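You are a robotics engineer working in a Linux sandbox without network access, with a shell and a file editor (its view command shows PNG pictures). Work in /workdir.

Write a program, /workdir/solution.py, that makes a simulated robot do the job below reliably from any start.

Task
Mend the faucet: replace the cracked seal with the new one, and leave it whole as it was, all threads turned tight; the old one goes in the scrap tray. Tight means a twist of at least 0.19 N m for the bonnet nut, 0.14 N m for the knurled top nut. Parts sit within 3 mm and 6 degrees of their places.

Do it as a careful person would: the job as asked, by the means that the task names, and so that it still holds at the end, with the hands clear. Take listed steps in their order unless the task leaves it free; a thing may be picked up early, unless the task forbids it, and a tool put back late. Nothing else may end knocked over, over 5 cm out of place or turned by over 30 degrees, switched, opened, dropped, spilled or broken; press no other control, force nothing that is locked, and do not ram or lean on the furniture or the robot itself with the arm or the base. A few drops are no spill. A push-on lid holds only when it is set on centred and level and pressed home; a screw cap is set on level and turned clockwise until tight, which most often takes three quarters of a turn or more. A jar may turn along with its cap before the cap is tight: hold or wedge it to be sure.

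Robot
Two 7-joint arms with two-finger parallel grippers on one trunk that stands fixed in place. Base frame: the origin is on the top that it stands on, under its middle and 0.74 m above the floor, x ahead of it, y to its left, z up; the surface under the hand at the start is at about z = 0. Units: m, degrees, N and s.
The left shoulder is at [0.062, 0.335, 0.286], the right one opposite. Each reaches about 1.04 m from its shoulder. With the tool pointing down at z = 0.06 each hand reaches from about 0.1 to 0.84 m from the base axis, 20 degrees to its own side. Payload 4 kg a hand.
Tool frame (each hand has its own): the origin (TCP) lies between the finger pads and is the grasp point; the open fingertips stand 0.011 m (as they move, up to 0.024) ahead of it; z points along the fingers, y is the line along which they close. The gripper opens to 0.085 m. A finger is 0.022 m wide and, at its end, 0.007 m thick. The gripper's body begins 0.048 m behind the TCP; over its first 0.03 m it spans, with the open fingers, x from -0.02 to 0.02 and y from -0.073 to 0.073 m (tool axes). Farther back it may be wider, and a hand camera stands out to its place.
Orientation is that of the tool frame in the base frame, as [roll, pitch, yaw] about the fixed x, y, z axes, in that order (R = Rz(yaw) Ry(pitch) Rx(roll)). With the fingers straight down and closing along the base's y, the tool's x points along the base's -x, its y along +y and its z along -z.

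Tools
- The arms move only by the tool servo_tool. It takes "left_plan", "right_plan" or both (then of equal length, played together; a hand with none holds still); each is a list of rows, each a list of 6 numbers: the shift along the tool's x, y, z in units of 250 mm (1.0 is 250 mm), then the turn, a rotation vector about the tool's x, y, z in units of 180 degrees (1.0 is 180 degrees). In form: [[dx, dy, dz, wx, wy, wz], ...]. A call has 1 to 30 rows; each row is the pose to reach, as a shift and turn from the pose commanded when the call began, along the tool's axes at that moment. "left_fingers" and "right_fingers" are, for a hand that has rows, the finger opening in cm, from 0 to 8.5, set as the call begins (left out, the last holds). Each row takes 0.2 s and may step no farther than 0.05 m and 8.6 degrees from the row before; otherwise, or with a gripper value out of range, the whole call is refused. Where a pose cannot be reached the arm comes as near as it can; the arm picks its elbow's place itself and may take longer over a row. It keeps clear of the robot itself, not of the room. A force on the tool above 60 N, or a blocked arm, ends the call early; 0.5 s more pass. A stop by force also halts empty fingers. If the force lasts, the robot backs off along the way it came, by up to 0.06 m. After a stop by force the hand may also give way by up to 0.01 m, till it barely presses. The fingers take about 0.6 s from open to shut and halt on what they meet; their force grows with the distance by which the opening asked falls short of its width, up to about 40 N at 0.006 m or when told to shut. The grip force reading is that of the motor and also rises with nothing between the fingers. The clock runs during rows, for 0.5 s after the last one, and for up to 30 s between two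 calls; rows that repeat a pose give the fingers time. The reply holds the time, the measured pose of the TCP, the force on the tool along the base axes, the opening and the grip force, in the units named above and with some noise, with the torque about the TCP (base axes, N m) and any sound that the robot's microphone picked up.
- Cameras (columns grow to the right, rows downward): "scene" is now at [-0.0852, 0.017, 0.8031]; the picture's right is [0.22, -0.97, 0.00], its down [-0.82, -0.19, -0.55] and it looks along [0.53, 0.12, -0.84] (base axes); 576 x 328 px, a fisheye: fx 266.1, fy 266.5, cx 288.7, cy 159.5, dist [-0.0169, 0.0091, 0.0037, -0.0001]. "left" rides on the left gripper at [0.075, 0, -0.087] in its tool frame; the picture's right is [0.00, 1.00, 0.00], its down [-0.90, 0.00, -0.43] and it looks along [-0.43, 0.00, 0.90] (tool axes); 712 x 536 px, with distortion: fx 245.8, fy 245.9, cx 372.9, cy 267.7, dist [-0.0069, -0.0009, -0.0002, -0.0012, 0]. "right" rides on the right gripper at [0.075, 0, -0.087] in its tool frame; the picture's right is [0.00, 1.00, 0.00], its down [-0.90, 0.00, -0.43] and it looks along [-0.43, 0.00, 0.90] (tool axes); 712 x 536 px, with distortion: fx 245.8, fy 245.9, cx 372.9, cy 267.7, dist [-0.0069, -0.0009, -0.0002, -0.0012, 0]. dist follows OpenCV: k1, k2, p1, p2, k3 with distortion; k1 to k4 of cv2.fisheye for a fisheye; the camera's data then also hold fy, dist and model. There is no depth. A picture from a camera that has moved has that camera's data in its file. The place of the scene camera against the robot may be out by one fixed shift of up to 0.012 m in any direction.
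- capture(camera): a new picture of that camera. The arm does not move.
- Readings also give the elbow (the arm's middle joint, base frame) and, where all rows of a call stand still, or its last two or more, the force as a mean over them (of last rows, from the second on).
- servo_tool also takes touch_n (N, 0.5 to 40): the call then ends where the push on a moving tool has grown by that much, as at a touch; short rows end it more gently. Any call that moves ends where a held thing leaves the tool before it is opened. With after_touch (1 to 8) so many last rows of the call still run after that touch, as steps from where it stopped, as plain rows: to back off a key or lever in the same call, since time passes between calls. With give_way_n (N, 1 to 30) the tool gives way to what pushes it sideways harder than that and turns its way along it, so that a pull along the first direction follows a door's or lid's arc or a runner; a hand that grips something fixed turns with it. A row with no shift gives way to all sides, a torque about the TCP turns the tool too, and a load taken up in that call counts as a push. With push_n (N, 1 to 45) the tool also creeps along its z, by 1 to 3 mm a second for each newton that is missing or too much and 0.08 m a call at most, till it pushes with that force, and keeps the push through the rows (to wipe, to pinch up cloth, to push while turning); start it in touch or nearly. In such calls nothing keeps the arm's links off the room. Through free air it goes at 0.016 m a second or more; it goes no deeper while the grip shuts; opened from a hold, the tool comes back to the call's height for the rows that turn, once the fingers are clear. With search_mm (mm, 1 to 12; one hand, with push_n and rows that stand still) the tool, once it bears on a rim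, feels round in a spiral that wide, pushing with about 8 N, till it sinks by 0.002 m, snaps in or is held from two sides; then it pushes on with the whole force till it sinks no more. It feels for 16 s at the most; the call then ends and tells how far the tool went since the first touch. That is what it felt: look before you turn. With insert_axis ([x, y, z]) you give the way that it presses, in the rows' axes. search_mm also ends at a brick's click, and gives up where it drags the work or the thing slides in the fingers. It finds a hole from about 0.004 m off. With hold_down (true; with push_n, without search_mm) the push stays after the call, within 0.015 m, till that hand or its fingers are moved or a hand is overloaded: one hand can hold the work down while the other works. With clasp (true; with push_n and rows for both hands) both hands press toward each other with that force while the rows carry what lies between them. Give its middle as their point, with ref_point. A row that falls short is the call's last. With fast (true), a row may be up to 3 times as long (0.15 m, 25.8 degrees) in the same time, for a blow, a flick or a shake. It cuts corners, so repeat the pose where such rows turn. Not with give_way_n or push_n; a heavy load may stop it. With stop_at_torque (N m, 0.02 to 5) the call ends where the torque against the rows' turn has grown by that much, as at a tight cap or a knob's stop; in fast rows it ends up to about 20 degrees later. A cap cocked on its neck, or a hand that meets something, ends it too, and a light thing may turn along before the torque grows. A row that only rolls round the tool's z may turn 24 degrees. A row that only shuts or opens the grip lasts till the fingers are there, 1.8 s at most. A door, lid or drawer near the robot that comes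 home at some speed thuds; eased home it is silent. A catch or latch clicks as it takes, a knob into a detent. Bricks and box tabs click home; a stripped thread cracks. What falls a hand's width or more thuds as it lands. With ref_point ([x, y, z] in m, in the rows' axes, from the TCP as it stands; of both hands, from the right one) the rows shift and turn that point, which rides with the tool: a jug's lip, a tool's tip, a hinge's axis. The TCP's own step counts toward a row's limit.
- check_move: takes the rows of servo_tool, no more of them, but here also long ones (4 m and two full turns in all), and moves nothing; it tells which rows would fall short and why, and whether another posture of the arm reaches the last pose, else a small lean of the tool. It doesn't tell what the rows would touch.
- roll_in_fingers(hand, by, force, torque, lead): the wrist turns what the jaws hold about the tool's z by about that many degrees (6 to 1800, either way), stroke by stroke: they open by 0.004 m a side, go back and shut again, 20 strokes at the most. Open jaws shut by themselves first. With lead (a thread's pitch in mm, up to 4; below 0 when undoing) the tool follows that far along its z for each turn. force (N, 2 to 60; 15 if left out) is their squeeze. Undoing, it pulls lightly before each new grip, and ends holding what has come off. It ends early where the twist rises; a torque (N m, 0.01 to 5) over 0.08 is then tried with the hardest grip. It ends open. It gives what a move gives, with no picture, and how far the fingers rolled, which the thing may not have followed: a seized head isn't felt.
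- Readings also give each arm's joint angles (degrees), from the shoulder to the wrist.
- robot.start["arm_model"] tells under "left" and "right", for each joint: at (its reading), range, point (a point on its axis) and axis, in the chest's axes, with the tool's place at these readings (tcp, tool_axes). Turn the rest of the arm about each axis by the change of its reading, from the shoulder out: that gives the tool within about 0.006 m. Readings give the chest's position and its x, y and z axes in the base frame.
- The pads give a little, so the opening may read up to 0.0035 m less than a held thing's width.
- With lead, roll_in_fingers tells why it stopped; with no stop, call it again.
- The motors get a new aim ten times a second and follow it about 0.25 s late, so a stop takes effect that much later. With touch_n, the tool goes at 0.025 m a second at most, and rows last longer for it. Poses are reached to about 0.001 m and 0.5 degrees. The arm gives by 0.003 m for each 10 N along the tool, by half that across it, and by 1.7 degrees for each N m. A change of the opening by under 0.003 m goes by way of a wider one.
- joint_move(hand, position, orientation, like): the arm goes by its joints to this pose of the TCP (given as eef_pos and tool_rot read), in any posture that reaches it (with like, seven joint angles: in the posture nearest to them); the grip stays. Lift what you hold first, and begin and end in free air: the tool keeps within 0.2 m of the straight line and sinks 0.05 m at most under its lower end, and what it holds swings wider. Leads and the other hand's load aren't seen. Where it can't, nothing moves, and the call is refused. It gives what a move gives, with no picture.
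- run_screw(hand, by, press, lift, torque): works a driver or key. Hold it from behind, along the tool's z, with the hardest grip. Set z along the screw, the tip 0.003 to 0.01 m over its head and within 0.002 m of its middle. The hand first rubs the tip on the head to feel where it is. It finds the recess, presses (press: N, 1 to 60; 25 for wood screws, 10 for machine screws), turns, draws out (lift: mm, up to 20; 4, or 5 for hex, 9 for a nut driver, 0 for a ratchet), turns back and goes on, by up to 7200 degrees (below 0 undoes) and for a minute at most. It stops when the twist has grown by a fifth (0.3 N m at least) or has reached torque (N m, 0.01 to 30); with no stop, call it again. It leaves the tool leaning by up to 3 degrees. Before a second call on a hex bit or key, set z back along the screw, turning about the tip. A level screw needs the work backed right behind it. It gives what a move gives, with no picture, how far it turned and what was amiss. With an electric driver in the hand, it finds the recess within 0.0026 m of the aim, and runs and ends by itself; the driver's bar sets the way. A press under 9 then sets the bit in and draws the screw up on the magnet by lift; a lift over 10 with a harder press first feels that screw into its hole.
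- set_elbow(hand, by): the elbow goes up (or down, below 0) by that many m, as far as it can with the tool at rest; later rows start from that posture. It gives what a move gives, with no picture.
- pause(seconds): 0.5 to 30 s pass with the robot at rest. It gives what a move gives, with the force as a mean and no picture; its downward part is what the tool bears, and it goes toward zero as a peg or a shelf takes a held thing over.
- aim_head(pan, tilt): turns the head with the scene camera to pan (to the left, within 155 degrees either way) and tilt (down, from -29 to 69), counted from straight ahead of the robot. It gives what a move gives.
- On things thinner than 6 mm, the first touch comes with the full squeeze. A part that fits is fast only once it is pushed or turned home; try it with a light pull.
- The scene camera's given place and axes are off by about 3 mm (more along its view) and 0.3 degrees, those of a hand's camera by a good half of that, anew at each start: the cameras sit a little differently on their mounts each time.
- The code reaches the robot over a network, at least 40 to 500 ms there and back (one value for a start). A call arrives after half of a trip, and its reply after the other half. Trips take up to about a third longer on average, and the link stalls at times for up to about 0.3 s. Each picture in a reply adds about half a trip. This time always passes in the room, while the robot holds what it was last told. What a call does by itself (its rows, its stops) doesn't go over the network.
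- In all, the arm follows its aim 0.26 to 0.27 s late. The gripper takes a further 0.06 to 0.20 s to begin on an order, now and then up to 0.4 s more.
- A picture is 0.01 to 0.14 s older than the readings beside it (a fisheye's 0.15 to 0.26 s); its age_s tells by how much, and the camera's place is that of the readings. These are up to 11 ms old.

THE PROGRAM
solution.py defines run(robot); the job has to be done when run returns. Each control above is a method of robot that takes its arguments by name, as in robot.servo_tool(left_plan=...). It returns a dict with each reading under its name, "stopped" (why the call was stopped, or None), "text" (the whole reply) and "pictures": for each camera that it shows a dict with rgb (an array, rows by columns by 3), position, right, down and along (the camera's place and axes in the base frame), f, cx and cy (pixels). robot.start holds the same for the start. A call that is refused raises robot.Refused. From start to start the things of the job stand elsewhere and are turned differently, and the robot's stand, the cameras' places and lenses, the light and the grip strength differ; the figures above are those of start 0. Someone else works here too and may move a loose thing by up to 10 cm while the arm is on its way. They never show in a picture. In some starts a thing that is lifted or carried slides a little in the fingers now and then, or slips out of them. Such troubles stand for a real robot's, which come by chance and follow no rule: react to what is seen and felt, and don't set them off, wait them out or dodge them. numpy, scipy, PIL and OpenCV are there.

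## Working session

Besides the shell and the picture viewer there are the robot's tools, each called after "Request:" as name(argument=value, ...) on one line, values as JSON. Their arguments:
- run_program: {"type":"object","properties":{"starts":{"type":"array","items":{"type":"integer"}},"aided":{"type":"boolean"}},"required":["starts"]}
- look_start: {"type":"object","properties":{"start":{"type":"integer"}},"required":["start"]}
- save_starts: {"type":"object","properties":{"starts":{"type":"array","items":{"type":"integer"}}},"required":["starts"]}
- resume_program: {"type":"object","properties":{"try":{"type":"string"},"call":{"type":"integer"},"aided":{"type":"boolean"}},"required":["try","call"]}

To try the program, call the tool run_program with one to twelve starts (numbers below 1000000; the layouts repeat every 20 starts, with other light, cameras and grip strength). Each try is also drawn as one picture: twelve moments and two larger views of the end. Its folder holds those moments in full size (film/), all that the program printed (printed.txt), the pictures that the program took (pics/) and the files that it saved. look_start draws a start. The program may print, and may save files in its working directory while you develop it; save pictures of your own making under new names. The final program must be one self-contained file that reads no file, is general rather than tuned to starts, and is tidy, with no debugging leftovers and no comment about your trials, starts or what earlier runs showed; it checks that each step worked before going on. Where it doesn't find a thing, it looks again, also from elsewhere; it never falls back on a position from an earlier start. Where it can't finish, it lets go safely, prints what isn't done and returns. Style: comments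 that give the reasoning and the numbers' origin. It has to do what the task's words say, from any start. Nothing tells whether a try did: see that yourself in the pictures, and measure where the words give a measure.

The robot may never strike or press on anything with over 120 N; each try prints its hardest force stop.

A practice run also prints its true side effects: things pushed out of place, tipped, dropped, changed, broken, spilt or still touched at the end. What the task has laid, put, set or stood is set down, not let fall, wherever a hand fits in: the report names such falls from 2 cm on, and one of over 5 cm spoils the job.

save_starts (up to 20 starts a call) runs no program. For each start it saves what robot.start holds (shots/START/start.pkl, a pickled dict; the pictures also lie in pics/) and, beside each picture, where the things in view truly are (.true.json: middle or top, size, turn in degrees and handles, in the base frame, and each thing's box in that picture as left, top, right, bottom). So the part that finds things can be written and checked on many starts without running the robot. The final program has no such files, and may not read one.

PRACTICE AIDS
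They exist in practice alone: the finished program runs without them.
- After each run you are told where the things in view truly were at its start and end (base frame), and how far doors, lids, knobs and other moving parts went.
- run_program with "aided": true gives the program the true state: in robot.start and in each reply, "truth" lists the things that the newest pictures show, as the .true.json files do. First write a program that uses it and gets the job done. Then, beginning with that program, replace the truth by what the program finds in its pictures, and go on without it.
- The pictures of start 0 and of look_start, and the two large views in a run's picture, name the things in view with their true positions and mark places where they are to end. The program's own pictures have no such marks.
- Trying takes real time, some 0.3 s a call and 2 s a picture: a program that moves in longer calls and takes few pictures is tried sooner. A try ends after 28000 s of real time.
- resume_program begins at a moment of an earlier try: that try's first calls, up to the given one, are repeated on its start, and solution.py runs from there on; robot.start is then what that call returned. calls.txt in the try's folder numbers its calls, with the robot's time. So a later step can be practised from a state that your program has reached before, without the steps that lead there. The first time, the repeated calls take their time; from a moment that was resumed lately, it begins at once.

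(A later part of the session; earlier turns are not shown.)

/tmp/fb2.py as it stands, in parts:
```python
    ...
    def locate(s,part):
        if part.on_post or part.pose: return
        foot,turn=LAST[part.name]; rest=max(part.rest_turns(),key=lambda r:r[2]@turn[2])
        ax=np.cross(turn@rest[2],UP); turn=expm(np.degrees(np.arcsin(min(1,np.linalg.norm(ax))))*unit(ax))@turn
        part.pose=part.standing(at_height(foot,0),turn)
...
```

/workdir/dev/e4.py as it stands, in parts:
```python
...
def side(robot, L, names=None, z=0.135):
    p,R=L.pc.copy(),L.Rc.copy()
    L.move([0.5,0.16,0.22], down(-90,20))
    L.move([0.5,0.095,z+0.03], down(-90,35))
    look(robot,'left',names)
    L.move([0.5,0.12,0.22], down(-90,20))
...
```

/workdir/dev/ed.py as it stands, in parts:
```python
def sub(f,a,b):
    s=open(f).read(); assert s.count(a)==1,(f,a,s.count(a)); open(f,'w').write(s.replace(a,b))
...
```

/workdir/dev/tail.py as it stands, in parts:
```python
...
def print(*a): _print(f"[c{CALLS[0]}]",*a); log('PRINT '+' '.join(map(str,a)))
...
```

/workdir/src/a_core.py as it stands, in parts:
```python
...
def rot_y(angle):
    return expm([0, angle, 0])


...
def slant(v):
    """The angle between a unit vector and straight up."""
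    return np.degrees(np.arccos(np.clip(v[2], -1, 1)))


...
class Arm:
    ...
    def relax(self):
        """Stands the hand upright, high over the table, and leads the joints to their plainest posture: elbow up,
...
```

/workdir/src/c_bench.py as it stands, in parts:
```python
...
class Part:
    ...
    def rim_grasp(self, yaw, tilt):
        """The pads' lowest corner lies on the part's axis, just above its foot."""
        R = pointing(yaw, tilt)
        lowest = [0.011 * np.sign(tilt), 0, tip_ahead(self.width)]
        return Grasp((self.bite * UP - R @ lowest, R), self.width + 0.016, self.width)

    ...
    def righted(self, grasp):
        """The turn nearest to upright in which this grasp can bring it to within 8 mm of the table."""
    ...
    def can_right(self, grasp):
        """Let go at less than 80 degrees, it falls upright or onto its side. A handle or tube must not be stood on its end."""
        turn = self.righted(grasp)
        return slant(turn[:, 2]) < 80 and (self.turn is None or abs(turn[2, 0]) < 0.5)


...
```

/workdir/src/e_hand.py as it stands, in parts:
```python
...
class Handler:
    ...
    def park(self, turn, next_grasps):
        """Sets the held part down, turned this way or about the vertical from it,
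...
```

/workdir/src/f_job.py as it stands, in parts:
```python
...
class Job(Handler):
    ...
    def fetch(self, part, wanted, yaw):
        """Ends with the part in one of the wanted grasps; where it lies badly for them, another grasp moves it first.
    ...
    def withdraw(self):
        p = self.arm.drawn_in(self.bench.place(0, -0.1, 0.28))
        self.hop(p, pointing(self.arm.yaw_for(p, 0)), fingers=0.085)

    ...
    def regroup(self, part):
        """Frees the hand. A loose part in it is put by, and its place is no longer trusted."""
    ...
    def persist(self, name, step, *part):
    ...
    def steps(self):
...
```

```bash
cd /workdir; cat src/e_hand.py
```

```text
# ---------------------------------------------------------------- picking up and setting down

IDLE = np.array([0.33, -0.33, 0.42])  # where the right hand waits
PATIENCE = 2200    # s; with nothing amiss the job takes 900
ROOMY = 0.002      # the least gap at which the hand is sure to pass
APPROACH = 0.032   # the last stretch to a grasp goes by touch; it is as long as the tallest part is high


def hole_search(step, count):
    """Offsets (along the pads, across them) to try for a hole; the pads leave more doubt along them."""
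    points = [step * np.array([i + j % 2 / 2, 0.86 * j, 0]) for i in range(-5, 6) for j in range(-2, 3)]
    return sorted(points, key=lambda p: np.hypot(p[0], 2.5 * p[1]))[:count]


def turns_near(angle):
    return [angle + turn for turn in sorted(range(-165, 181, 15), key=abs)]


def alike(part, pose, yaw):
    """The poses that come to the same: a round part can be counted as turned any way, best toward `yaw`."""
    if part.turn is not None:
        return [pose]
    return [(pose[0], pose[1] @ rot_z(angle)) for angle in turns_near(yaw - bearing(pose[1][:, 0]))]


@dataclass
class Plan:
    """A part's pose, the hand's pose for a grasp on it, from where the hand comes, and its gap to the obstacles."""
    pose: tuple
    grasp: Grasp
    hand: tuple
    approach: np.ndarray
    gap: float


class Handler:
    """Finds, picks up, carries and sets down the parts."""

    def __init__(self, robot):
        self.arm, self.bench = Arm(robot, "left"), Bench()
        self.eyes = Eyes(robot, self.arm, self.bench)
        self.just_found = None

    # ------------------------------------------------------------ planning

    def stance(self, part, pose, grasp, obstacles, under=False):
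        """The plan for this grasp, with the hand drawn back as far as the floor needs; None if that fails.
        An open hand may give up 40 % of the part's height; a held part may be let go 14 mm above its place.
        With `under` the leaning hand comes from the side, to get under the spout's tube."""
        p, R = compose(pose, grasp.pose)
        if not 30 * under <= slant(-R[:, 2]) <= MOST_LEAN or not self.arm.spans(p, R):
            return None
        if any(apart(p, plan.hand[0]) < 0.015 and np.linalg.norm(logm(R.T @ plan.hand[1])) < 20 for plan in part.missed):
            return None
        out, leeway = (UP, 0.014) if grasp is self.arm.hold else (way_out(R), min(0.01, 0.4 * part.height))
        points = placed(hand_points(grasp.opening, grasp.width), (p, R))
        back = max(0, (self.bench.floor(points, 0.002) + 0.0015 - points[:, 2]).max()) / out[2]
        if back > leeway or under and abs(R[2, 1]) > 0.2:
            return None
        approach = 0.01 * UP - 0.06 * unit(at_height(R[:, 2], 0)) if under else APPROACH * out
        way = np.vstack([points + out * back + approach * t for t in ((0, 0.25, 0.5, 0.75) if under else [0])])
        gap = min(clearance(way, obstacles, 0.012, under), clearance(points + approach, obstacles, 0.012))
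        return Plan(pose, grasp, (p + out * back, R), approach, gap - back / 2)

    def choose(self, part, poses, grasps, least_gap=ROOMY, under=False):
        """A plan with the first of the grasps that has room and reach at one of the poses, or None.
        Room counts first, then level pads, then the poses' order."""
        obstacles = self.bench.obstacles(part, poses[0][0])
        for grasp in grasps:
            plans = filter(None, (self.stance(part, pose, grasp, obstacles, under) for pose in poses))
            for plan in sorted(plans, key=lambda plan: (-round(plan.gap, 3), round(abs(plan.hand[1][2, 1]), 1)))[:4]:
                if plan.gap >= least_gap and self.arm.reaches(*plan.hand):
                    return plan
        return None

    def has_stance(self, part, pose, grasps):
        obstacles = self.bench.obstacles(part, pose[0])
        return any(plan.gap > 0.005 for plan in filter(None, (self.stance(part, pose, grasp, obstacles) for grasp in grasps)))

    def serving(self, part, poses, grasps):
        """Those of the grasps with which the part can be brought to one of the poses."""
        return [grasp for grasp in grasps if self.choose(part, poses, [grasp], -0.002)]

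    # ------------------------------------------------------------ moving about

    def held_pose(self):
        return compose((self.arm.pos, self.arm.rot), inverse(self.arm.hold.pose))

    def held_height(self):
        return self.held_pose()[0][2]

    def bring(self, foot, turn, step=0.045, **options):
        """Moves the held part straight to this pose."""
        return self.arm.move(*compose((foot, turn), self.arm.hold.pose), step, **options)

    def hop(self, p, R, **options):
        """Goes up and across to the pose over this one, as high as the hand and its load need on the way."""
        arm, points = self.arm, hand_points(0.085, 0)
        if arm.hold:
            points = np.vstack([points, placed(arm.hold.part.shape.points, inverse(arm.hold.pose))])
        goal = at_height(p, max(p[2], CARRY))
        swept = np.vstack([placed(points[::3], pose) for pose in arm.route(goal, R)])
        obstacles = self.bench.obstacles()[len(ROBOT):]  # the arm keeps off the robot by itself
        extra = next((z for z in np.arange(0, 0.16, 0.02) if clearance(swept + z * UP, obstacles) > 0.012), 0.16)
        if extra:
            arm.rise(max(arm.aim[0][2], CARRY) + extra)
        arm.travel(goal + extra * UP, R, **options)

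    # ------------------------------------------------------------ looking for a part

    def views(self, p, turn):
        """Three pictures that look down on this point at a slant, past the fingers: a third of a turn apart or,
        where the hand has to lean out, side by side."""
        arm, pictures = self.arm, []
        yaws = [arm.yaw_for(p, winding + turn) for winding in (-120, 0, 120)[::1 if arm.winding() < 0 else -1]]
        stations = [(arm.drawn_in(p - 0.06 * rot_z(yaw)[:, 0]), pointing(yaw)) for yaw in yaws]
        if apart(p, arm.shoulder) > apart(arm.drawn_in(p), arm.shoulder) + 0.03:
            R = pointing(yaws[1], -40)
            shifts = [(0.11, 0.11, 0), (-0.03, 0, 0), (0.11, -0.11, 0)]
            stations = [(arm.drawn_in(p + rot_z(yaws[1]) @ shift, R[:, 2]), R) for shift in shifts]
        for station in stations:
            with suppress(Mishap):  # a picture from where the arm got to serves as well
                if apart(station[0], IDLE) > 0.25:
                    self.hop(*station, fingers=0.085, rest=2)
            pictures.append(self.eyes.look())
        return pictures

    def locate(self, part):
        """Looks for a part whose place is not known: where it was lost, then from higher up all round.
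        What shows is looked at again, close by and from other sides."""
        if part.on_post or part.pose:
            return
        if self.arm.time > PATIENCE:
            raise Trouble("it has taken too long")
        round_about = [(part.lost_at + 0.25 * rot_z(angle)[:, 0], 0.3) for angle in range(0, 360, 90)]
        for centre, height in [(part.lost_at, CARRY), (part.lost_at, 0.3)] + round_about:
            if height > CARRY and not self.bench.is_open(centre, -0.05):
                continue
            pictures = self.views(at_height(centre, height), -30)
            score, pose = self.eyes.find(part, pictures, centre, 1.3 * height)
            if score > 0.8 * SEEN:
                middle = at_height(placed(part.shape.middle, pose), 0)
                pictures = pictures * (height == CARRY) + self.views(at_height(middle, CARRY), 30)
                score, pose = self.eyes.find(part, pictures, middle, 0.08)
            if score > SEEN:
                part.pose, self.just_found = pose, part
                return
        if not part.missed:
            raise Trouble(f"the {part.name} is nowhere to be seen")
        part.missed = ()
        raise Mishap("it is nowhere but where the fingers have missed it")

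    # ------------------------------------------------------------ taking

    def plan_grip(self, part, grasps, yaw):
        """In a tight place the fingers may still get down, as they go by touch; the leaflet's place is known only to 12 mm."""
        poses = alike(part, self.bench.seat(part) if part.on_post else part.pose, yaw)
        for least_gap, under in itertools.product((ROOMY, -0.001, -0.005, -0.02), [False] if part.on_post else [False, True]):
            if plan := self.choose(part, poses, grasps, least_gap, under):
                return plan
        part.missed = ()
        raise Mishap("the hand has no room at it")

    def grip(self, part, grasps, yaw):
        """Shuts the fingers on a part, with the first of the grasps that has room."""
        self.locate(part)
        arm, just_found, self.just_found = self.arm, self.just_found is part, None
        plan = self.plan_grip(part, grasps, yaw)
        (p, R), approach, care = plan.hand, plan.approach, {} if plan.gap >= ROOMY else {"touch_n": 5}
        self.hop(p + approach, R, fingers=plan.grasp.opening)
        if not (part.on_post or just_found):
            arm.move(p + approach + 0.04 * UP, rest=2, **care)
            p, R = compose(self.eyes.confirm(part), (p, R))
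        blocked = arm.move(p + approach, R, rest=2, **care)
        start = arm.aim[0]
        blocked = blocked or arm.move(p, touch_n=5) and np.linalg.norm(arm.pos - p) > 0.003
        if not blocked:
            arm.grip(0)
        if blocked or abs(arm.width - plan.grasp.width) > 0.0035:
            part.missed += (plan,)
            arm.grip(plan.grasp.opening)
            arm.move(start, touch_n=15)
            raise Mishap("the fingers do not get round it")
        # The pads have centred the part between them; along them it stays where it was.
        in_part = compose(compose(inverse(plan.pose), plan.hand), (R.T @ (arm.pos - p) * [1, 0, 1], np.eye(3)))
        arm.hold = Hold(in_part, min(plan.grasp.opening, arm.width + 0.009), arm.width, part, plan.grasp)
        part.pose, part.missed = None, ()
        if approach[2] < APPROACH / 2:
            arm.move(start, touch_n=15)

    def lift(self):
        """Lifts the held part by touch, till no post or peg guides it any more. A part that only sags is levelled."""
        arm, part = self.arm, self.arm.hold.part
        foot, turn = compose(arm.aim, inverse(arm.hold.pose))
        at_post = apart(foot, self.bench.axis) < 0.02
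        height = max(part.entry, foot[2]) + 0.006 if at_post else foot[2] + 0.035
        stopped = self.bring(at_height(foot, height), rot_z(bearing(turn[:, 0])) if slant(turn[:, 2]) < 4 else turn, touch_n=15)
        caught = stopped or self.held_height() < height - 0.004
        part.on_post = caught and at_post
        if caught:
            raise Mishap("it is caught")

    # ------------------------------------------------------------ giving up

    def let_go(self):
        """Opens and draws back; gives the pose in which the part was left."""
        arm, pose = self.arm, self.held_pose()
        hold, arm.hold = arm.hold, None
        hold.part.fell = False
        arm.grip(hold.opening)
        arm.move(arm.aim[0] - APPROACH * arm.rot[:, 2])
        return pose

    def set_down(self, plan):
        """Lowers the held part until it stands on what is under it, and lets go. One that tips over is looked for later."""
        arm, part, p = self.arm, self.arm.hold.part, plan.hand[0]
        arm.move(p + 0.022 * UP)
        arm.move(p + 0.003 * UP, touch_n=5)
        arm.move(p - 0.004 * UP, step=0.0015, touch_n=3)
        foot, _ = self.let_go()
        part.lose(foot)
        if slant(plan.pose[1][:, 2]) < 1:
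            part.pose = at_height(foot, plan.pose[0][2]), plan.pose[1]

    def feel_into(self, centre, turn, inside, touch, offsets):
        """Lowers the held part's foot to `inside`. Where it stands on a rim, it is lifted a little and tried close by."""
        for offset in offsets:
            aim = centre + rot_z(yaw_of(self.arm.rot)) @ offset
            if offset.any():
                self.bring(at_height(aim, self.held_height() + 0.003), turn)
            self.bring(at_height(aim, inside), turn, 0.00025 * touch, touch_n=touch)
            if self.held_height() < inside + 0.0035:
                return
        raise Mishap("its hole does not find the way")

    def peg_poses(self, spout):
        """The level spout on its peg, at the headings at which it would hang clear of all else and within reach."""
        bench = self.bench
        obstacles = np.vstack([bench.obstacles(spout, bench.place(PEG)), posts(bench.axis, bench.place(0, -0.14), 0.03, 1)])
        headings = [bench.heading + turn for turn in SPOUT_PARKED]
        return [(bench.place(PEG, 0, BOARD_TOP + 0.002), rot_z(heading)) for heading in headings
                if clearance(placed(spout.shape.points, bench.on_peg(heading)), obstacles) > 0.008
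                and self.has_stance(spout, bench.on_peg(heading), spout.work_grasps)]

    def hang_on_peg(self, plan):
        arm, spout, (foot, turn) = self.arm, self.arm.hold.part, compose(plan.hand, inverse(self.arm.hold.pose))
        self.hop(*plan.hand)
        self.bring(at_height(foot, PEG_TOP + 0.02), turn, rest=2)
        self.bring(at_height(foot, PEG_TOP + 0.002), turn, touch_n=3)
        self.feel_into(foot, turn, PEG_TOP - 0.01, 3, hole_search(0.005, 9))  # it has 4.7 mm of play
        self.bring(at_height(self.held_pose()[0], foot[2] + 0.001), turn, touch_n=3)
        self.bring(at_height(self.held_pose()[0], foot[2] - 0.003), turn, 0.001, touch_n=3)
        spout.lose(self.let_go()[0])
        spout.pose = self.bench.on_peg(bearing(turn[:, 0]))

    def park(self, turn, next_grasps):
        """Sets the held part down, turned this way or about the vertical from it,
        on a free spot where the hand can come back to it with one of `next_grasps`."""
        arm, bench, hold, part = self.arm, self.bench, self.arm.hold, self.arm.hold.part
        yaws = turns_near(yaw_of(arm.aim[1]) - yaw_of(turn @ hold.pose[1]))
        taken = bench.taken(part)
        for spot in bench.free_spots(part, arm.shoulder)[:800:4]:
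            poses = [part.standing(spot, rot_z(yaw) @ turn) for yaw in yaws]
            poses = [pose for pose in poses if bench.has_room(placed(part.shape.points, pose), taken)]
            if next_grasps and hold.kind not in next_grasps:
                poses = [pose for pose in poses if self.has_stance(part, pose, next_grasps)]
            plan = poses and self.choose(part, poses, [hold], 0.005)
            if not plan:
                continue
            self.hop(*plan.hand)
            if self.eyes.is_bare(placed(part.shape.points, plan.pose), placed(part.shape.points, self.held_pose())):
                return self.set_down(plan)
            bench.shunned.append(spot)
            return self.park(turn, next_grasps)
        if next_grasps:
            return self.park(turn, [])
        raise Trouble(f"there is no free spot for the {part.name}")

    def stow(self, next_grasps):
        """Puts the held part away as upright as the hand can: the spout on its peg if possible, else on the table.
        One that this grasp cannot right is laid where a better grasp has room."""
        hold, part = self.arm.hold, self.arm.hold.part
        usual, fell = hold.kind in part.work_grasps, part.fell
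        pegs = self.peg_poses(part) if part.name == "spout" and usual else []
        if plan := pegs and self.choose(part, pegs, [hold], -0.002):
            self.hang_on_peg(plan)
        elif part.can_right(hold):
            turn = part.righted(hold)
            self.park(turn, next_grasps if turn[2] @ part.rest_turns()[0][2] > np.cos(np.radians(15)) else [])
        else:
            as_it_lay = min(part.rest_turns(), key=lambda turn: turn[2] @ hold.pose[1][:, 2])
            self.park(as_it_lay, list(filter(part.can_right, part.other_grasps)))
        if fell or not usual:
            part.pose = None
```

```bash
cd /workdir; cat src/f_job.py; cat dev/build.sh dev/fk.sh; cat dev/fbend.py
```

```text
# ---------------------------------------------------------------- the job

STROKE = 150        # a stroke rolls the wrist this far to either side of its middle
FIRST_STROKE = 232  # a full call of rows that also shift
ATTEMPTS = 12


class Job(Handler):
    def __init__(self, robot):
        super().__init__(robot)
        self.idle_arm = Arm(robot, "right")
        self.attempt = 0

    # ------------------------------------------------------------ getting to know the place

    def clear_view(self):
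        """Both hands go up and to their sides, with the elbows high, out of the head camera's way."""
        for arm in (self.idle_arm, self.arm):
            side = np.sign(arm.shoulder[1])
            arm.rise(max(arm.aim[0][2], 0.40))
            arm.travel(IDLE * [1, -side, 1], pointing(90 - 45 * side), fingers=0.085)
            arm.relax()

    def survey(self):
        """The head finds the faucet's board to a centimetre, the hand's camera to a millimetre, and touch does the rest."""
        arm, bench, eyes = self.arm, self.bench, self.eyes
        self.clear_view()
        pan = (0, 30, -30, 70, -70)[self.attempt % 5]
        scene = eyes.overview(pan)
        rough = eyes.find_board([scene], 0.5 * rot_z(pan)[:, 0], 0.6)[0]
        lookout = arm.drawn_in(at_height(rough, 0.3))
        arm.travel(lookout, pointing(arm.yaw_for(lookout, -90)), rest=2)
        pictures = [eyes.look()]
        board = eyes.find_board(pictures, rough, 0.15)
        eyes.place_faucet(pictures, board)
        over = arm.drawn_in(bench.place(0, 0, CARRY))
        for winding in (-135, -45, 45, 135):
            arm.travel(over, pointing(arm.yaw_for(over, winding)), rest=2)
            pictures.append(eyes.look())
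        board = eyes.calibrate(pictures[1:], board)
        eyes.place_faucet(pictures[1:], board)
        scene.position += board[0] - rough
        if not eyes.find_tray(pictures, bench.axis, 0.6):
            raise Mishap("the scrap tray is not in the pictures")
        eyes.map_others(pictures + [scene])
        self.feel_axis()
        seal = bench.parts["new seal"]
        score, pose = eyes.find(seal, pictures[1:], bench.axis, 0.5)
        seal.pose, seal.lost_at = (pose, at_height(pose[0], 0)) if score > SEEN else (None, bench.axis)
        self.locate(seal)

    def feel_axis(self):
        """Two grips on the top nut, a quarter turn apart: each pulls the hand onto the post's axis."""
        arm, bench, nut = self.arm, self.bench, self.bench.parts["top nut"]
        for winding in (STROKE - 90, STROKE):
            self.grip(nut, nut.work_grasps, arm.yaw_for(bench.axis, winding))
            across = at_height(arm.rot[:, 1], 0)
            bench.axis = bench.axis + across * (across @ (arm.pos + 0.016 * arm.rot[:, 2] - bench.axis))
            self.let_go()

    # ------------------------------------------------------------ threads

    def over_thread(self, foot_z):
        """The hand's pose, at its present yaw, for a nut whose foot is at this height."""
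        return compose((self.bench.place(0, 0, foot_z), rot_z(yaw_of(self.arm.aim[1]))), self.arm.hold.kind.pose)

    def stroke(self, foot_z, winding, step=23.5, **guards):
        """Shuts on the nut and rolls to this winding. The arm's give turns a height beside the nut's own into a pull or a push."""
        arm = self.arm
        start = self.over_thread(foot_z)
        return arm.play([arm.aim] * 2 + [start] + rolled(start, winding - arm.winding(), step), 0, bound=True, **guards)

    def roll_back(self, foot_z, winding):
        """Opens a little, and rolls the hand round the nut for the next stroke."""
        arm = self.arm
        poses = [arm.aim] + straight(arm.aim, *self.over_thread(foot_z))
        arm.play(poses + rolled(poses[-1], winding - arm.winding()), arm.hold.width + 0.012, rest=0)

    def thread_holds(self):
        """A 7 mm lift. While the thread holds, the hand stays behind, and the arm's give turns the lift into some 12 N."""
        arm, before = self.arm, self.arm.pos[2]
        arm.rise(before + 0.007, rest=3, bound=True)
        holds = arm.force[2] < -5 or arm.pos[2] < before + 0.003
        if holds:
            arm.rise(before, bound=True)
        return holds

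    def unscrew(self, nut):
        turned = 0
        while turned < 2 * THREAD_TURNS * 360:
            turned += self.arm.winding() + STROKE
            foot_z = nut.seat + nut.pitch * min(turned / 360, THREAD_TURNS)
            self.stroke(foot_z, -STROKE)
            if turned > THREAD_TURNS * 360 and not self.thread_holds():
                return
            self.roll_back(foot_z, STROKE)
        raise Mishap("it does not come loose")

    def screw_in(self, nut):
        """The nut stands on the start of its thread, perhaps off the hand's axis, so the first stroke goes round the post's."""
        arm, axis = self.arm, self.bench.axis
        pressed, R = arm.pos - 0.0015 * UP, arm.aim[1]
        first = [(axis + rot_z(-a) @ (pressed - axis), rot_z(-a) @ R) for a in range(0, FIRST_STROKE + 1, 8)]
        if arm.play(first, rest=0, bound=True, stop_at_torque=0.2) or not self.thread_holds():
            raise Mishap("it does not take its thread")
        nut.on_post, to_go = True, THREAD_TURNS * 360 - FIRST_STROKE
        while to_go > -THREAD_TURNS * 360:
            foot_z = nut.seat + nut.pitch * max(0, to_go) / 360
            self.roll_back(foot_z, -STROKE)
            # A stop takes effect 0.25 s late, so the last stroke goes slowly. Fast ones shake the reading by up to 0.15 N m.
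            step, limit = (23.5, 0.25) if to_go > 2 * STROKE + 45 else (6, 0.11)
            if self.stroke(foot_z - nut.pitch, STROKE, step, stop_at_torque=limit) and self.tighten(nut):
                return
            to_go -= arm.winding() + STROKE
        raise Mishap("it does not get tight")

    def tighten(self, nut):
        """Turns on in steps of 4 degrees and reads the twist at rest after each; says whether the nut is tight.
        A reading is good to 0.04 N m, so the aim is twice what the task asks. Weak fingers slip a little below that."""
        arm, twists = self.arm, []
        for _ in range(25):
            if arm.winding() > WRIST_ROLL:
                self.roll_back(nut.seat, 0)
                arm.grip(0)
            arm.play(rolled(arm.aim, 4), rest=3, bound=True)
            twists.append(arm.torque[2])
            if twists[-1] > 2 * nut.least_twist + 0.08 or len(twists) > 1 and np.mean(twists[-2:]) > 2 * nut.least_twist:
                return True
            if len(twists) > 5 and np.mean(twists[-4:]) < 0.06:
                return False
        return np.mean(twists[-8:]) > 1.2 * nut.least_twist

    # ------------------------------------------------------------ onto the post

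    def post_poses(self, part):
        """The level part on its seat. A leaning hand comes best from the side away from the lever,
        and a nut's strokes begin with the wrist wound back."""
        bench = self.bench
        yaw = self.arm.yaw_for(bench.axis, -STROKE) if part.pitch else bench.heading + 90
        turn = rot_z(yaw if part.turn is None else bench.heading + part.turn)
        return alike(part, (bench.place(0, 0, part.seat), turn), yaw)[:1 if part.pitch else 7]

    def slide_on(self, part, turn, depth):
        """Lowers the held part onto the post until its foot is at `depth`."""
        bench, touch = self.bench, part.touch
        self.bring(bench.place(0, 0, 0.145), turn, rest=2)
        # A picture tells to 2 mm how low it hangs, save for the spout, which the fingers half hide.
        # Should the picture mislead, the later attempts go by touch alone.
        if self.attempt < 3 and part.name != "spout" and self.eyes.slide(part, self.held_pose()) > max(0.004, part.height / 4):
            raise Mishap("it has slid in the fingers")
        self.bring(bench.place(0, 0, part.entry + 0.005), turn, touch_n=touch)
        self.feel_into(bench.axis, turn, max(depth - 0.002, part.entry - 0.006), touch, hole_search(0.0014, 19))
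        stalls = 0
        while self.held_height() > depth + 0.0012 and stalls < 3:
            # The post has pulled the hand into line; following it keeps the part from binding.
            foot = self.held_pose()[0]
            if foot[2] > depth + 0.006:
                self.bring(at_height(foot, depth + 0.004), turn, touch_n=touch * (1.5 + stalls / 2))
            else:
                self.bring(at_height(foot, depth - 0.003), turn, 0.0015, touch_n=touch * (1 + stalls / 2))
            stalls = stalls + 1 if self.held_height() > foot[2] - 0.0005 else 0
        if self.held_height() > depth + 0.004:
            raise Mishap("it does not slide down to its seat")

    # ------------------------------------------------------------ the steps

    def take_up(self, part, wanted, yaw):
        """Takes a part off the faucet or from where it lies, with one of the wanted grasps if one has room."""
        if part.on_post:
            grasps = sorted(part.work_grasps, key=lambda grasp: grasp not in wanted)
            self.grip(part, grasps, self.arm.yaw_for(self.bench.axis, STROKE) if part.pitch else self.bench.heading + 90)
            if part.pitch:
                self.unscrew(part)
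        else:
            self.grip(part, wanted + part.other_grasps, yaw)
        self.lift()

    def fetch(self, part, wanted, yaw):
        """Ends with the part in one of the wanted grasps; where it lies badly for them, another grasp moves it first.
        Among other things it is hard to tell which way up a fallen part lies, so it is looked at in the open first."""
        if not wanted:
            raise Mishap("the hand has no way to bring it to its place")
        for _ in range(6):
            self.take_up(part, wanted, yaw)
            if self.arm.hold.kind in wanted and not (part.fell and part.rests != RING_RESTS):
                return
            self.stow(wanted)
        raise Mishap("it does not come to lie so that it can be gripped")

    def remove(self, part):
        """Takes a part off the faucet and puts it by."""
        self.locate(part)
        if part.on_post or not self.bench.is_put_by(part):
            wanted = part.work_grasps
            if part.name == "spout":
                wanted = self.serving(part, self.peg_poses(part), wanted)
            self.take_up(part, wanted, self.bench.heading + 90)
            self.stow(wanted)
            self.locate(part)

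    def tray_poses(self):
        """In its middle, or toward a side where that is out of reach."""
        shifts = [(0, 0, TRAY_FLOOR), (0.018, 0, TRAY_FLOOR), (-0.018, 0, TRAY_FLOOR), (0, 0.01, TRAY_FLOOR), (0, -0.01, TRAY_FLOOR)]
        return [(spot, rot_z(yaw)) for spot in placed(np.array(shifts), self.bench.tray) for yaw in turns_near(self.bench.heading + 90)]

    def scrap(self, seal):
        arm, bench = self.arm, self.bench
        self.locate(seal)
        # It is to be set down, so even if it has fallen into the tray it is taken up again, as long as there is hope of that.
        if seal.pose and bench.in_tray(placed(seal.shape.points, seal.pose), 0.003).all() and (self.attempt > 8 or not seal.fell):
            return
        wanted = self.serving(seal, self.tray_poses(), seal.work_grasps + seal.other_grasps)
        self.fetch(seal, wanted, bearing(bench.tray[0] - arm.shoulder) + 180)
        for _ in range(3):
            plan, tray = self.choose(seal, self.tray_poses(), [arm.hold], -0.002), bench.tray[0]
            if not plan:
                break
            # Where the hand leans with its camera raised, the seal would hide the tray, so it looks from farther back.
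            p, R = plan.hand
            back = 0.22 if R[2, 0] > 0.2 else 0
            self.hop(arm.drawn_in(at_height(p - back * R[:, 2], CARRY), R[:, 2]), R, rest=2)
            if self.eyes.find_tray([self.eyes.look()], tray, 0.2) and apart(tray, bench.tray[0]) < 0.006:
                self.hop(p, R)
                self.set_down(plan)
                arm.move(arm.aim[0] + 0.04 * UP, rest=2)
                self.eyes.confirm(seal)
                return
        raise Mishap("the tray is not where it was")

    def install(self, part):
        poses = self.post_poses(part)
        self.fetch(part, self.serving(part, poses, part.work_grasps), bearing(poses[0][1][:, 0]))
        plan = self.choose(part, poses, [self.arm.hold], -0.004)
        if not plan:
            raise Mishap("the hand has no room at the post")
        self.hop(*plan.hand)
        self.slide_on(part, plan.pose[1], part.seat + (THREAD_TURNS * part.pitch + 0.0005 if part.pitch else 0))
        if part.pitch:
            self.screw_in(part)
        part.on_post = True
        if part.turn is not None:
            # Spout and lever are left a little ahead, since the nut over them drags them back by 2 to 6 degrees.
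            self.bring(self.held_pose()[0], rot_z(3.5) @ plan.pose[1], bound=True)
        self.let_go()

    def withdraw(self):
        p = self.arm.drawn_in(self.bench.place(0, -0.1, 0.28))
        self.hop(p, pointing(self.arm.yaw_for(p, 0)), fingers=0.085)

    # ------------------------------------------------------------ when a step goes wrong

    def regroup(self, part):
        """Frees the hand. A loose part in it is put by, and its place is no longer trusted."""
        arm = self.arm
        if arm.hold and not arm.hold.part.on_post:
            if arm.stuck and self.held_height() > CARRY / 2:
                arm.relax()
            else:
                self.lift()
            self.stow(arm.hold.part.work_grasps)
        else:
            arm.hold = None
            arm.grip(min(0.085, max(arm.width + 0.008, part.width + 0.016 if part else 0.04)))
            arm.move(arm.aim[0] + APPROACH * way_out(arm.rot), touch_n=15)
        if part:
            part.pose = None
        arm.relax()

    def persist(self, name, step, *part):
        for self.attempt in range(ATTEMPTS):
            try:
                if self.attempt:
                    self.regroup(*part or [None])
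                return step(*part)
            except (Mishap, self.arm.robot.Refused) as mishap:
                print(f"{name}: {mishap}")
        raise Trouble(f"it went wrong {ATTEMPTS} times")

    def steps(self):
        nut, lever, dome, bonnet, ring, spout, old_seal, new_seal = self.bench.parts.values()
        outer = [nut, lever, dome, bonnet, ring, spout]
        return ([("find the faucet, the tray and the new seal", self.survey)]
                + [(f"take off the {part.name}", self.remove, part) for part in outer]
                + [("put the cracked seal in the tray", self.scrap, old_seal)]
                + [(f"put on the {part.name}", self.install, part) for part in [new_seal] + outer[::-1]]
                + [("take the hand away", self.withdraw)])

    def give_up(self):
        """Leaves the hand empty and clear. What cannot be put by is lowered where it is until it bears on something."""
        arm = self.arm
        with suppress(Mishap, Trouble):
            self.regroup(None)
        with suppress(Mishap):
            if arm.hold:
                arm.rise(0.02, touch_n=4)
                self.let_go()
            arm.rise(max(arm.aim[0][2], CARRY), touch_n=15)


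def run(robot):
    job = Job(robot)
    steps = job.steps()
    for k, step in enumerate(steps):
        try:
            job.persist(*step)
        except Trouble as trouble:
            job.give_up()
            print(f"Stopped, as {trouble}. Not done: {'; '.join(name for name, *_ in steps[k:])}.")
            return
    print("The faucet has its new seal and is whole again; the cracked seal lies in the tray.")
#!/bin/bash
# build.sh [final | extra.py]
cd /workdir
if [ "$1" = final ]; then cat src/[a-f]_*.py > solution.py; else cat src/[a-f]_*.py dev/tail.py $1 > solution.py; fi
python3 -m py_compile solution.py && wc -l solution.py
cd /workdir/dev; (python3 fake.py 0 1 2 3 4 5 6 7 8 9 > /tmp/f1.txt 2>&1 & python3 fake.py 10 11 12 13 14 15 16 17 18 19 > /tmp/f2.txt 2>&1; wait); cat /tmp/f1.txt /tmp/f2.txt | sed 's/The faucet has.*/OK/; s/np.float64//g' | cut -c1-400
exec(open('/workdir/dev/fake.py').read().split("if __name__")[0])
import io,contextlib
def bend(a,p,R):
    w=p-0.31*R[:,2]-a.shoulder; s=np.linalg.norm(w); dip=np.degrees(np.arccos(np.clip((s*s+0.314**2-0.421**2)/(2*s*0.314),-1,1)))
    return np.degrees(np.arccos((expm(dip*unit(np.cross(UP,w)))@w/s)@R[:,2]))
MAX=[0,'']; _p=Arm.play
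def play(s,poses,*a,**k):
    b=max(bend(s,*q) for q in poses)
    if b>MAX[0]: MAX[:]=[round(b),'<'.join(list(frames())[1:6])]
    return _p(s,poses,*a,**k)
mode=sys.argv[1]; WRIST_BEND=int(sys.argv[2])
if mode=='nominal':
    _rows=Arm.rows
    def rows(s,poses):
        F=list(frames())
        if 'reaches' not in F:
            b=max(bend(s,*q) for q in poses)
            if b>MAX[0]: MAX[:]=[round(b),'<'.join(F[2:6])]
        return _rows(s,poses)
    Arm.rows=rows
    Y=[]; _so=Job.slide_on
    def so(s,part,turn,depth):
        if part.tilt: Y.append(round(wrap(bearing(turn[:,0])-s.bench.heading-90)))
        return _so(s,part,turn,depth)
    Job.slide_on=so
    for n in (0,2,3,7,8,13,15,17):
        MAX[:]=[0,'']; Y.clear()
        with contextlib.redirect_stdout(io.StringIO()): run(Fake(n))
        print(WRIST_BEND,n,MAX,Y)
else:
    LAST={}; N=[0]
    _lg=Handler.let_go
    def lg(s):
        part=s.arm.hold.part; pose=_lg(s); LAST[part.name]=pose; N[0]+=1; return pose
    Handler.let_go=lg
    def locate(s,part):
        if part.on_post or part.pose: return
        foot,turn=LAST[part.name]; rest=max(part.rest_turns(),key=lambda r:r[2]@turn[2])
        ax=np.cross(turn@rest[2],UP); turn=expm(np.degrees(np.arcsin(min(1,np.linalg.norm(ax))))*unit(ax))@turn
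        part.pose=part.standing(at_height(foot,0),turn)
    Handler.locate=locate
    rng=np.random.default_rng(1); res={}
    for name,k in [('spout',1),('spout',2),('spout',3),('lever',1),('lever',3),('dome',2),('top nut',1),('glide ring',1)]:
        for i in range(6):
            n=int(rng.choice([0,1,3,8,9]))
            with contextlib.redirect_stdout(io.StringIO()):
                j=Job(Fake(n)); j.survey(); b=j.bench; P=b.parts[name]
                for q in b.parts.values():
                    q.on_post=False
                    if q is P: break
                while True:
                    pose=P.standing(b.axis+[*rng.uniform(-0.22,0.22,2),0],rot_z(rng.uniform(0,360))@P.rest_turns()[k]); pts=placed(P.shape.points,pose)
                    if not b.floor(pts,0.005).any() and clearance(pts,b.obstacles(P))>0.01: break
                P.pose,P.fell,N[0]=pose,True,0
                try: poses=j.post_poses(P); j.fetch(P,j.serving(P,poses,P.work_grasps),bearing(poses[0][1][:,0])); r=N[0]
                except (Mishap,Trouble) as e: r='X'+str(e)[:14]
            res.setdefault(f'{name}{k}',[]).append(r)
    print(WRIST_BEND,res)
```

```bash
cd /workdir; ls /tmp/fb2.py && diff /tmp/fb2.py dev/fbend.py; cat dev/drill.py; cat dev/chaos.py; cat dev/tail.py; cat dev/ed.py; ls runs | tail -20
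```

```text
/tmp/fb2.py
34c34
<         K=[s.arm.hold.kind]; part=s.arm.hold.part; pose=_lg(s); LAST[part.name]=pose; N[0]+=1; print(part.name,'let go at',round(slant(pose[1][:,2])),pose[0].round(3),'grasp',(part.work_grasps+part.other_grasps).index(K[0]),part.can_right(K[0]),file=sys.stderr); return pose
---
>         part=s.arm.hold.part; pose=_lg(s); LAST[part.name]=pose; N[0]+=1; return pose
43,44c43,44
<     for name,k in [('lever',3)]:
<         for i in range(3):
---
>     for name,k in [('spout',1),('spout',2),('spout',3),('lever',1),('lever',3),('dome',2),('top nut',1),('glide ring',1)]:
>         for i in range(6):

# ---- drill: drop parts again and again, look at them, take them up
def print(*a): log('PRINT '+' '.join(map(str,a)))
def _run(robot):
    job=Job(robot); steps=job.steps(); P=job.bench.parts; arm=job.arm; b=job.bench
    rng=np.random.default_rng(int(robot.start['pictures']['scene']['rgb'].sum()))
    for step in steps[:1+LAST_OFF]: job.persist(*step)
    names=list(DRILL); k=int(rng.integers(9))
    while LAST[0]['time_s']<LIMIT and names:
        k+=1; part=P[names[k%len(names)]]; job.attempt=0
        try:
            job.grip(part,part.work_grasps+part.other_grasps,0); job.lift()
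            spot=arm.drawn_in(b.place(rng.uniform(-0.1,0.15),rng.uniform(-0.03,0.2),CARRY))
            if not b.is_open(spot,0.1): spot=arm.drawn_in(b.place(0,0.07,CARRY))
            job.hop(spot,arm.aim[1],rest=2); job.eyes.look()
            if rng.random()<0.7:
                R=pointing(arm.yaw_for(spot,0),-rng.uniform(40,75)); q=arm.drawn_in(spot,R[:,2]); arm.travel(q,R)
            hold,arm.hold=arm.hold,None; arm.grip(hold.width+0.02); part.lose(arm.pos,True); log(f'CHAOS drop {part.name}')
            arm.relax(); job.locate(part)
        except Trouble as t:
            print('TROUBLE',part.name,t); names=[n for n in names if n!=part.name]
        except (Mishap,robot.Refused) as m:
            print(part.name+':',m)
            with suppress(Mishap,Trouble): job.regroup(part)
DRILL=['lever','dome','top nut','bonnet nut','lever']; LAST_OFF=4; LIMIT=1300

# ---- chaos: deliberate drops while carrying
CH={'n':None,'count':{},'rng':None,'p':0.45,'max':2}
_lift=Job.lift
def lift(s):
    _lift(s)
    if CH['rng'] is None: CH['rng']=np.random.default_rng(int(s.arm.robot.start['pictures']['scene']['rgb'].sum())+SEED)
    name=s.arm.hold.part.name; CH['n']=None
    if CH['count'].get(name,0)<CH['max'] and CH['rng'].random()<CH['p'] and (not ONLY or name in ONLY): CH['n']=int(CH['rng'].integers(1,24))
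Job.lift=lift
_play=Arm.play
def play(s,poses,fingers=None,rest=1,bound=False,**guards):
    if s.hold and CH['n'] is not None and not bound and not guards and not s.hold.part.on_post:
        if CH['n']<=min(len(poses),29):
            k=CH['n']; CH['n']=None; part=s.hold.part; CH['count'][part.name]=CH['count'].get(part.name,0)+1
            if k>2: _play(s,poses[:k-2],rest=0)
            hold,s.hold=s.hold,None
            _play(s,poses[max(0,k-2):k+1],hold.width+CH['rng'].choice([0.004,0.02]),rest=2)
            s.hold=hold; log(f'CHAOS drop {part.name}')
            _play(s,[s.aim],0,rest=3)
            log('CHAOS still held'); return _play(s,straight(s.aim,*poses[min(k,len(poses)-1)])+poses[k+1:],fingers,rest)
        CH['n']-=len(poses)
    return _play(s,poses,fingers,rest,bound,**guards)
Arm.play=play
_let=Job.let_go
def let_go(s): CH['n']=None; return _let(s)
Job.let_go=let_go
def print(*a):
    log('PRINT '+' '.join(map(str,a)))
    if a[0].startswith(('Stopped','The faucet')): _print(f"[c{CALLS[0]}]",a[0][:110],CH['count'])
PATIENCE=1750; SEED=0; ONLY=()


# ================= DEV TAIL =================
import pickle, sys, traceback, time
NAMES={'top nut':'knurled top nut','lever':'faucet lever','dome':'dome trim','bonnet nut':'bonnet nut','glide ring':'glide ring','spout':'swivel spout','cracked seal':'cracked seal','new seal':'new seal'}
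CALLS=[0]; LAST=[{}]; JOB=[None]; TRUTH={}; NPIC=[0]; SAVE=[True]
def stack():
    f=sys._getframe(2); n=[]
    while f:
        c=f.f_code.co_name
        if c not in('wrapped','f','run','_run','persist','<module>','<listcomp>','<genexpr>') and f.f_code.co_filename==stack.__code__.co_filename: n.append(c)
        f=f.f_back
    return '<'.join(n[:5])
def fmt(x):
    if isinstance(x,Part): return x.name
    if isinstance(x,Plan): return f'Plan({fmt(x.pose)} hand yaw {yaw_of(x.hand[1]):.0f} lean {slant(-x.hand[1][:,2]):.0f} back {1000*np.linalg.norm(x.hand[0]-compose(x.pose,x.grasp.pose)[0]):.1f})'
    if isinstance(x,np.ndarray) and x.shape==(3,3): return f'[x{bearing(x[:,0]):.1f} sl{slant(x[:,2]):.0f}]'
    if isinstance(x,np.ndarray) and x.size<=4: return str((1000*x).round(1).tolist())
    if isinstance(x,tuple) and len(x)<=3: return '('+' '.join(map(fmt,x))+')'
    if isinstance(x,(float,np.floating)): return f'{x:.4g}'
    if isinstance(x,(bool,np.bool_,int,str,type(None))): return str(x)
    return '.'
def log(text):
    a=JOB[0].arm if JOB[0] else None
    with open('log.txt','a') as f: f.write(f"c{CALLS[0]} t={LAST[0].get('time_s')} {text}"+(f" | p={fmt(a.pos)} F={a.force.tolist()} w={1000*a.width:.1f} J7={a.last_joint:.0f} el={LAST[0].get('left_elbow',[0,0,0])[2]}" if a else '')+'\n')
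def truth_of(part):
    t=TRUTH.get(NAMES[part.name])
    if not t: return ''
    c=np.array(t['centre'])
    mid={'lever':[0.03,0,0.0085],'spout':[0.0685,0,0.0365]}.get(part.name,[0,0,part.height/2])
    return c,t,np.array(mid)
def versus(part,pose):
    r=truth_of(part)
    if not r or pose is None: return ''
    c,t,mid=r
    return f" ERR {fmt(placed(mid,pose)-c)} true {t['centre']} yaw {t['yaw']} tilt {t['tilt']}"
class Counting:
    def __init__(s,robot): s.r=robot; s.start=robot.start; s.Refused=robot.Refused
    def __getattr__(s,name):
        def f(**kw):
            try: r=getattr(s.r,name)(**kw)
            except s.Refused as e:
                log(f'REFUSED {name} {stack()} {e}'); raise
            CALLS[0]+=1
            if 'time_s' in r and 'left_eef_pos' in r: LAST[0]=r
            if name=='capture':
                TRUTH.clear()
                for t in r.get('truth') or []: TRUTH.setdefault(t['name'],{}).update(t)
                j=JOB[0]; a=j.arm; b=j.bench; NPIC[0]+=1
                if SAVE[0]:
                    c=dict(r['pictures'][kw['camera']]); c['rgb']=cv2.imencode('.png',c['rgb'])[1].tobytes()
                    d=dict(tag=stack(),n=NPIC[0],cam=c,truth=r.get('truth'),p=a.pos,R=a.rot,w=a.width,call=CALLS[0],mount=j.eyes.mount_error,hold=(a.hold.part.name,a.hold.pose) if a.hold else None,
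                        bench=dict(axis=b.axis,heading=b.heading,tray=b.tray,outline=b.outline,others=b.others.astype(np.float32)),parts={k:(p.on_post,p.pose,p.lost_at) for k,p in b.parts.items()})
                    with open('data.pks','ab') as g: pickle.dump(d,g)
                log(f"PIC {NPIC[0]} {stack()}"+(versus(a.hold.part,j.held_pose()) if a.hold else ''))
            else:
                extra=[l for l in r['text'].split('\n') if not l.startswith(('time_s','left_','right_','chest','head pan','left joints allow','right joints allow','stops so')) and 'as much as was asked' not in l and l.strip()]
                if extra and not (name=='check_move' and 'fall short' not in r['text']):
                    with open('log.txt','a') as g: g.write(f'c{CALLS[0]} !! {name} {stack()} '+' | '.join(extra)[:300]+'\n')
            return r
        return f
def trace(cls,name,after=None,before=False):
    inner=getattr(cls,name)
    def wrapped(self,*a,**k):
        if before: log(f"> {name} {' '.join(map(fmt,a))}")
        r=inner(self,*a,**k)
        if not before: log(f"< {name} {' '.join(x for x in map(fmt,a) if x!='.')} = {fmt(r)}"+(after(self,a,r) if after else ''))
        return r
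    setattr(cls,name,wrapped)
_fit=Shape.fit; SCORES=[]
def _logfit(s,*a,**k):
    r=_fit(s,*a,**k); SCORES.append(r); return r
Shape.fit=_logfit
def scores(n): return ' SC '+' '.join(f'{s:.2f}' for s,_ in SCORES[-n:])
for n in('remove','scrap','install','regroup','give_up','hang_on_peg','set_down','unscrew'): trace(Job,n,before=True)
trace(Job,'grip',lambda s,a,r:f' {fmt(s.held_pose())} lean {slant(-s.arm.rot[:,2]):.0f} yaw {yaw_of(s.arm.rot):.0f} work {s.arm.hold.kind in a[0].work_grasps}')
trace(Job,'plan_grip',lambda s,a,r:f' gap {1000*r.gap:.1f} appr {1000*r.approach[2]:.0f}')
for n in('let_go','thread_holds','feel_axis'): trace(Job,n,lambda s,a,r:f' axis {fmt(s.bench.axis)} hd {s.bench.heading:.2f}' if not s.arm.hold and r is None else '')
trace(Job,'tighten',lambda s,a,r:f' T {s.arm.torque[2]}')
trace(Job,'slide_on',lambda s,a,r:f' foot {fmt(s.held_pose())}')
trace(Job,'feel_into',lambda s,a,r:f' foot {fmt(s.held_pose()[0])} taps {TAPS[0]}')
TAPS=[0]; _hs=hole_search
def hole_search(step,count):
    TAPS[0]=0
    for o in _hs(step,count): TAPS[0]+=1; yield o
trace(Eyes,'find',lambda s,a,r:scores(6)+versus(a[0],r[1]))
trace(Eyes,'slide'); trace(Eyes,'is_bare'); trace(Eyes,'find_tray',lambda s,a,r:scores(1)+fmt(s.bench.tray)); trace(Eyes,'find_board',lambda s,a,r:scores(1))
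_confirm=Eyes.confirm
def confirm(s,part):
    old=part.pose
    try: return _confirm(s,part)
    finally: log(f"< confirm {part.name}{scores(1)} off {fmt(SCORES[-1][1][0]-old[0])}{versus(part,SCORES[-1][1])}")
Eyes.confirm=confirm
_print=print
def print(*a): _print(f"[c{CALLS[0]}]",*a); log('PRINT '+' '.join(map(str,a)))
_init=Job.__init__
def init(s,robot): _init(s,robot); JOB[0]=s
Job.__init__=init
_run=run
def run(robot):
    t0=time.process_time()
    try: _run(Counting(robot))
    except Exception:
        log('EXC '+traceback.format_exc()); _print('EXC',traceback.format_exc()[-600:])
    log(f'END cpu {time.process_time()-t0:.0f}')
def sub(f,a,b):
    s=open(f).read(); assert s.count(a)==1,(f,a,s.count(a)); open(f,'w').write(s.replace(a,b))
A,B,C,D,E,F=['/workdir/src/'+n for n in('a_core.py','b_see.py','c_bench.py','d_eyes.py','e_hand.py','f_job.py')]
026_start54
026_start57
026_start58
026_start59
026_start64
026_start66
027_start100
027_start101
027_start102
027_start103
027_start104
027_start105
027_start106
027_start107
027_start108
027_start109
027_start110
027_start111
028_start108
029_start108
```

```bash
cd /workdir; python3 - <<'EOF'
exec(open('/workdir/dev/ed.py').read())
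sub(C,'''        """Let go at less than 80 degrees, it falls upright or onto its side. A handle or tube must not be stood on its end."""
        turn = self.righted(grasp)
        return slant(turn[:, 2]) < 80 and (self.turn is None or abs(turn[2, 0]) < 0.5)
''','''        """Let go at less than 80 degrees, it falls upright or onto its side. A handle or tube must not be stood on its end,
        and only the short handle may point steeply up."""
        turn = self.righted(grasp)
        return slant(turn[:, 2]) < 80 and (self.turn is None or (25 if self.name == "lever" else 60) < slant(turn[:, 0]) < 120)
''')
EOF
sed -n 1,12p dev/fake.py; (timeout 500 python3 /tmp/fb2.py r 105 2>&1 | tail -30) & (timeout 550 python3 dev/fbend.py r 105 2>&1 | tail); wait
```

```text
import sys,os,json,glob,pickle,time,builtins
os.environ['OMP_NUM_THREADS']='1'
exec(compile(''.join(open(f).read() for f in sorted(glob.glob('/workdir/src/[a-f]_*.py'))),'sol','exec'))
os.makedirs('/tmp/fk',exist_ok=True); os.chdir('/tmp/fk')
def frames():
    fn=sys._getframe(1); F={}
    while fn: F.setdefault(fn.f_code.co_name,fn.f_locals); fn=fn.f_back
    return F
class Fake:
    class Refused(Exception): pass
    def __init__(s,n):
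        s.n=n; s.start=pickle.load(open(f'/workdir/shots/{n}/start.pkl','rb')); s.r={k:v for k,v in s.start.items() if k!='pictures'}
top nut let go at 0 [0.649 0.06  0.12 ] grasp 0 True
top nut let go at 0 [0.649 0.06  0.12 ] grasp 0 True
top nut let go at 0 [0.649 0.06  0.12 ] grasp 0 True
top nut let go at 0 [0.649 0.06  0.12 ] grasp 0 True
lever let go at 180 [0.559 0.15  0.013] grasp 91 False
lever let go at 60 [0.559 0.15  0.016] grasp 12 True
top nut let go at 0 [0.449 0.06  0.12 ] grasp 0 True
top nut let go at 0 [0.449 0.06  0.12 ] grasp 0 True
lever let go at 180 [ 0.434 -0.045  0.013] grasp 90 False
lever let go at 60 [ 0.449 -0.03   0.016] grasp 12 True
105 {'lever3': ['Xthe hand has n', 2, 2]}
105 {'spout1': [1, 1, 1, 1, 1, 1], 'spout2': [1, 1, 1, 1, 1, 1], 'spout3': [2, 2, 2, 2, 'Xit does not co', 2], 'lever1': [1, 1, 1, 1, 1, 1], 'lever3': [2, 1, 2, 2, 3, 2], 'dome2': ['Xit does not co', 'Xit does not co', 1, 'Xit does not co', 'Xit does not co', 'Xit does not co'], 'top nut1': [1, 1, 1, 1, 1, 1], 'glide ring1': [0, 2, 'Xit does not co', 0, 0, 1]}
```

```bash
cd /workdir; cat > dev/drill_lever.py <<'EOF'

# ---- drill: lay the lever upside down, then let the program deal with it
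def _run(robot):
    job=Job(robot); steps=job.steps(); P=job.bench.parts; arm=job.arm; b=job.bench
    for step in steps[:3]: job.persist(*step)
    lever=P['lever']
    for k in range(3):
        try:
            g=lever.rim_grasp(180,44)
            job.fetch(lever,[g],0); job.park(rot_y(-120),[]); lever.pose=None; lever.fell=True
            arm.relax(); job.locate(lever); print('laid at',round(slant(lever.pose[1][:,2])))
            if slant(lever.pose[1][:,2])>150: break
        except (Mishap,robot.Refused) as m:
            print('drill:',m)
            with suppress(Mishap,Trouble): job.regroup(lever)
    job.persist('put on the lever',job.install,lever)
    job.withdraw()
PATIENCE=900
EOF
dev/build.sh dev/drill_lever.py
```

```text
1729 solution.py
```

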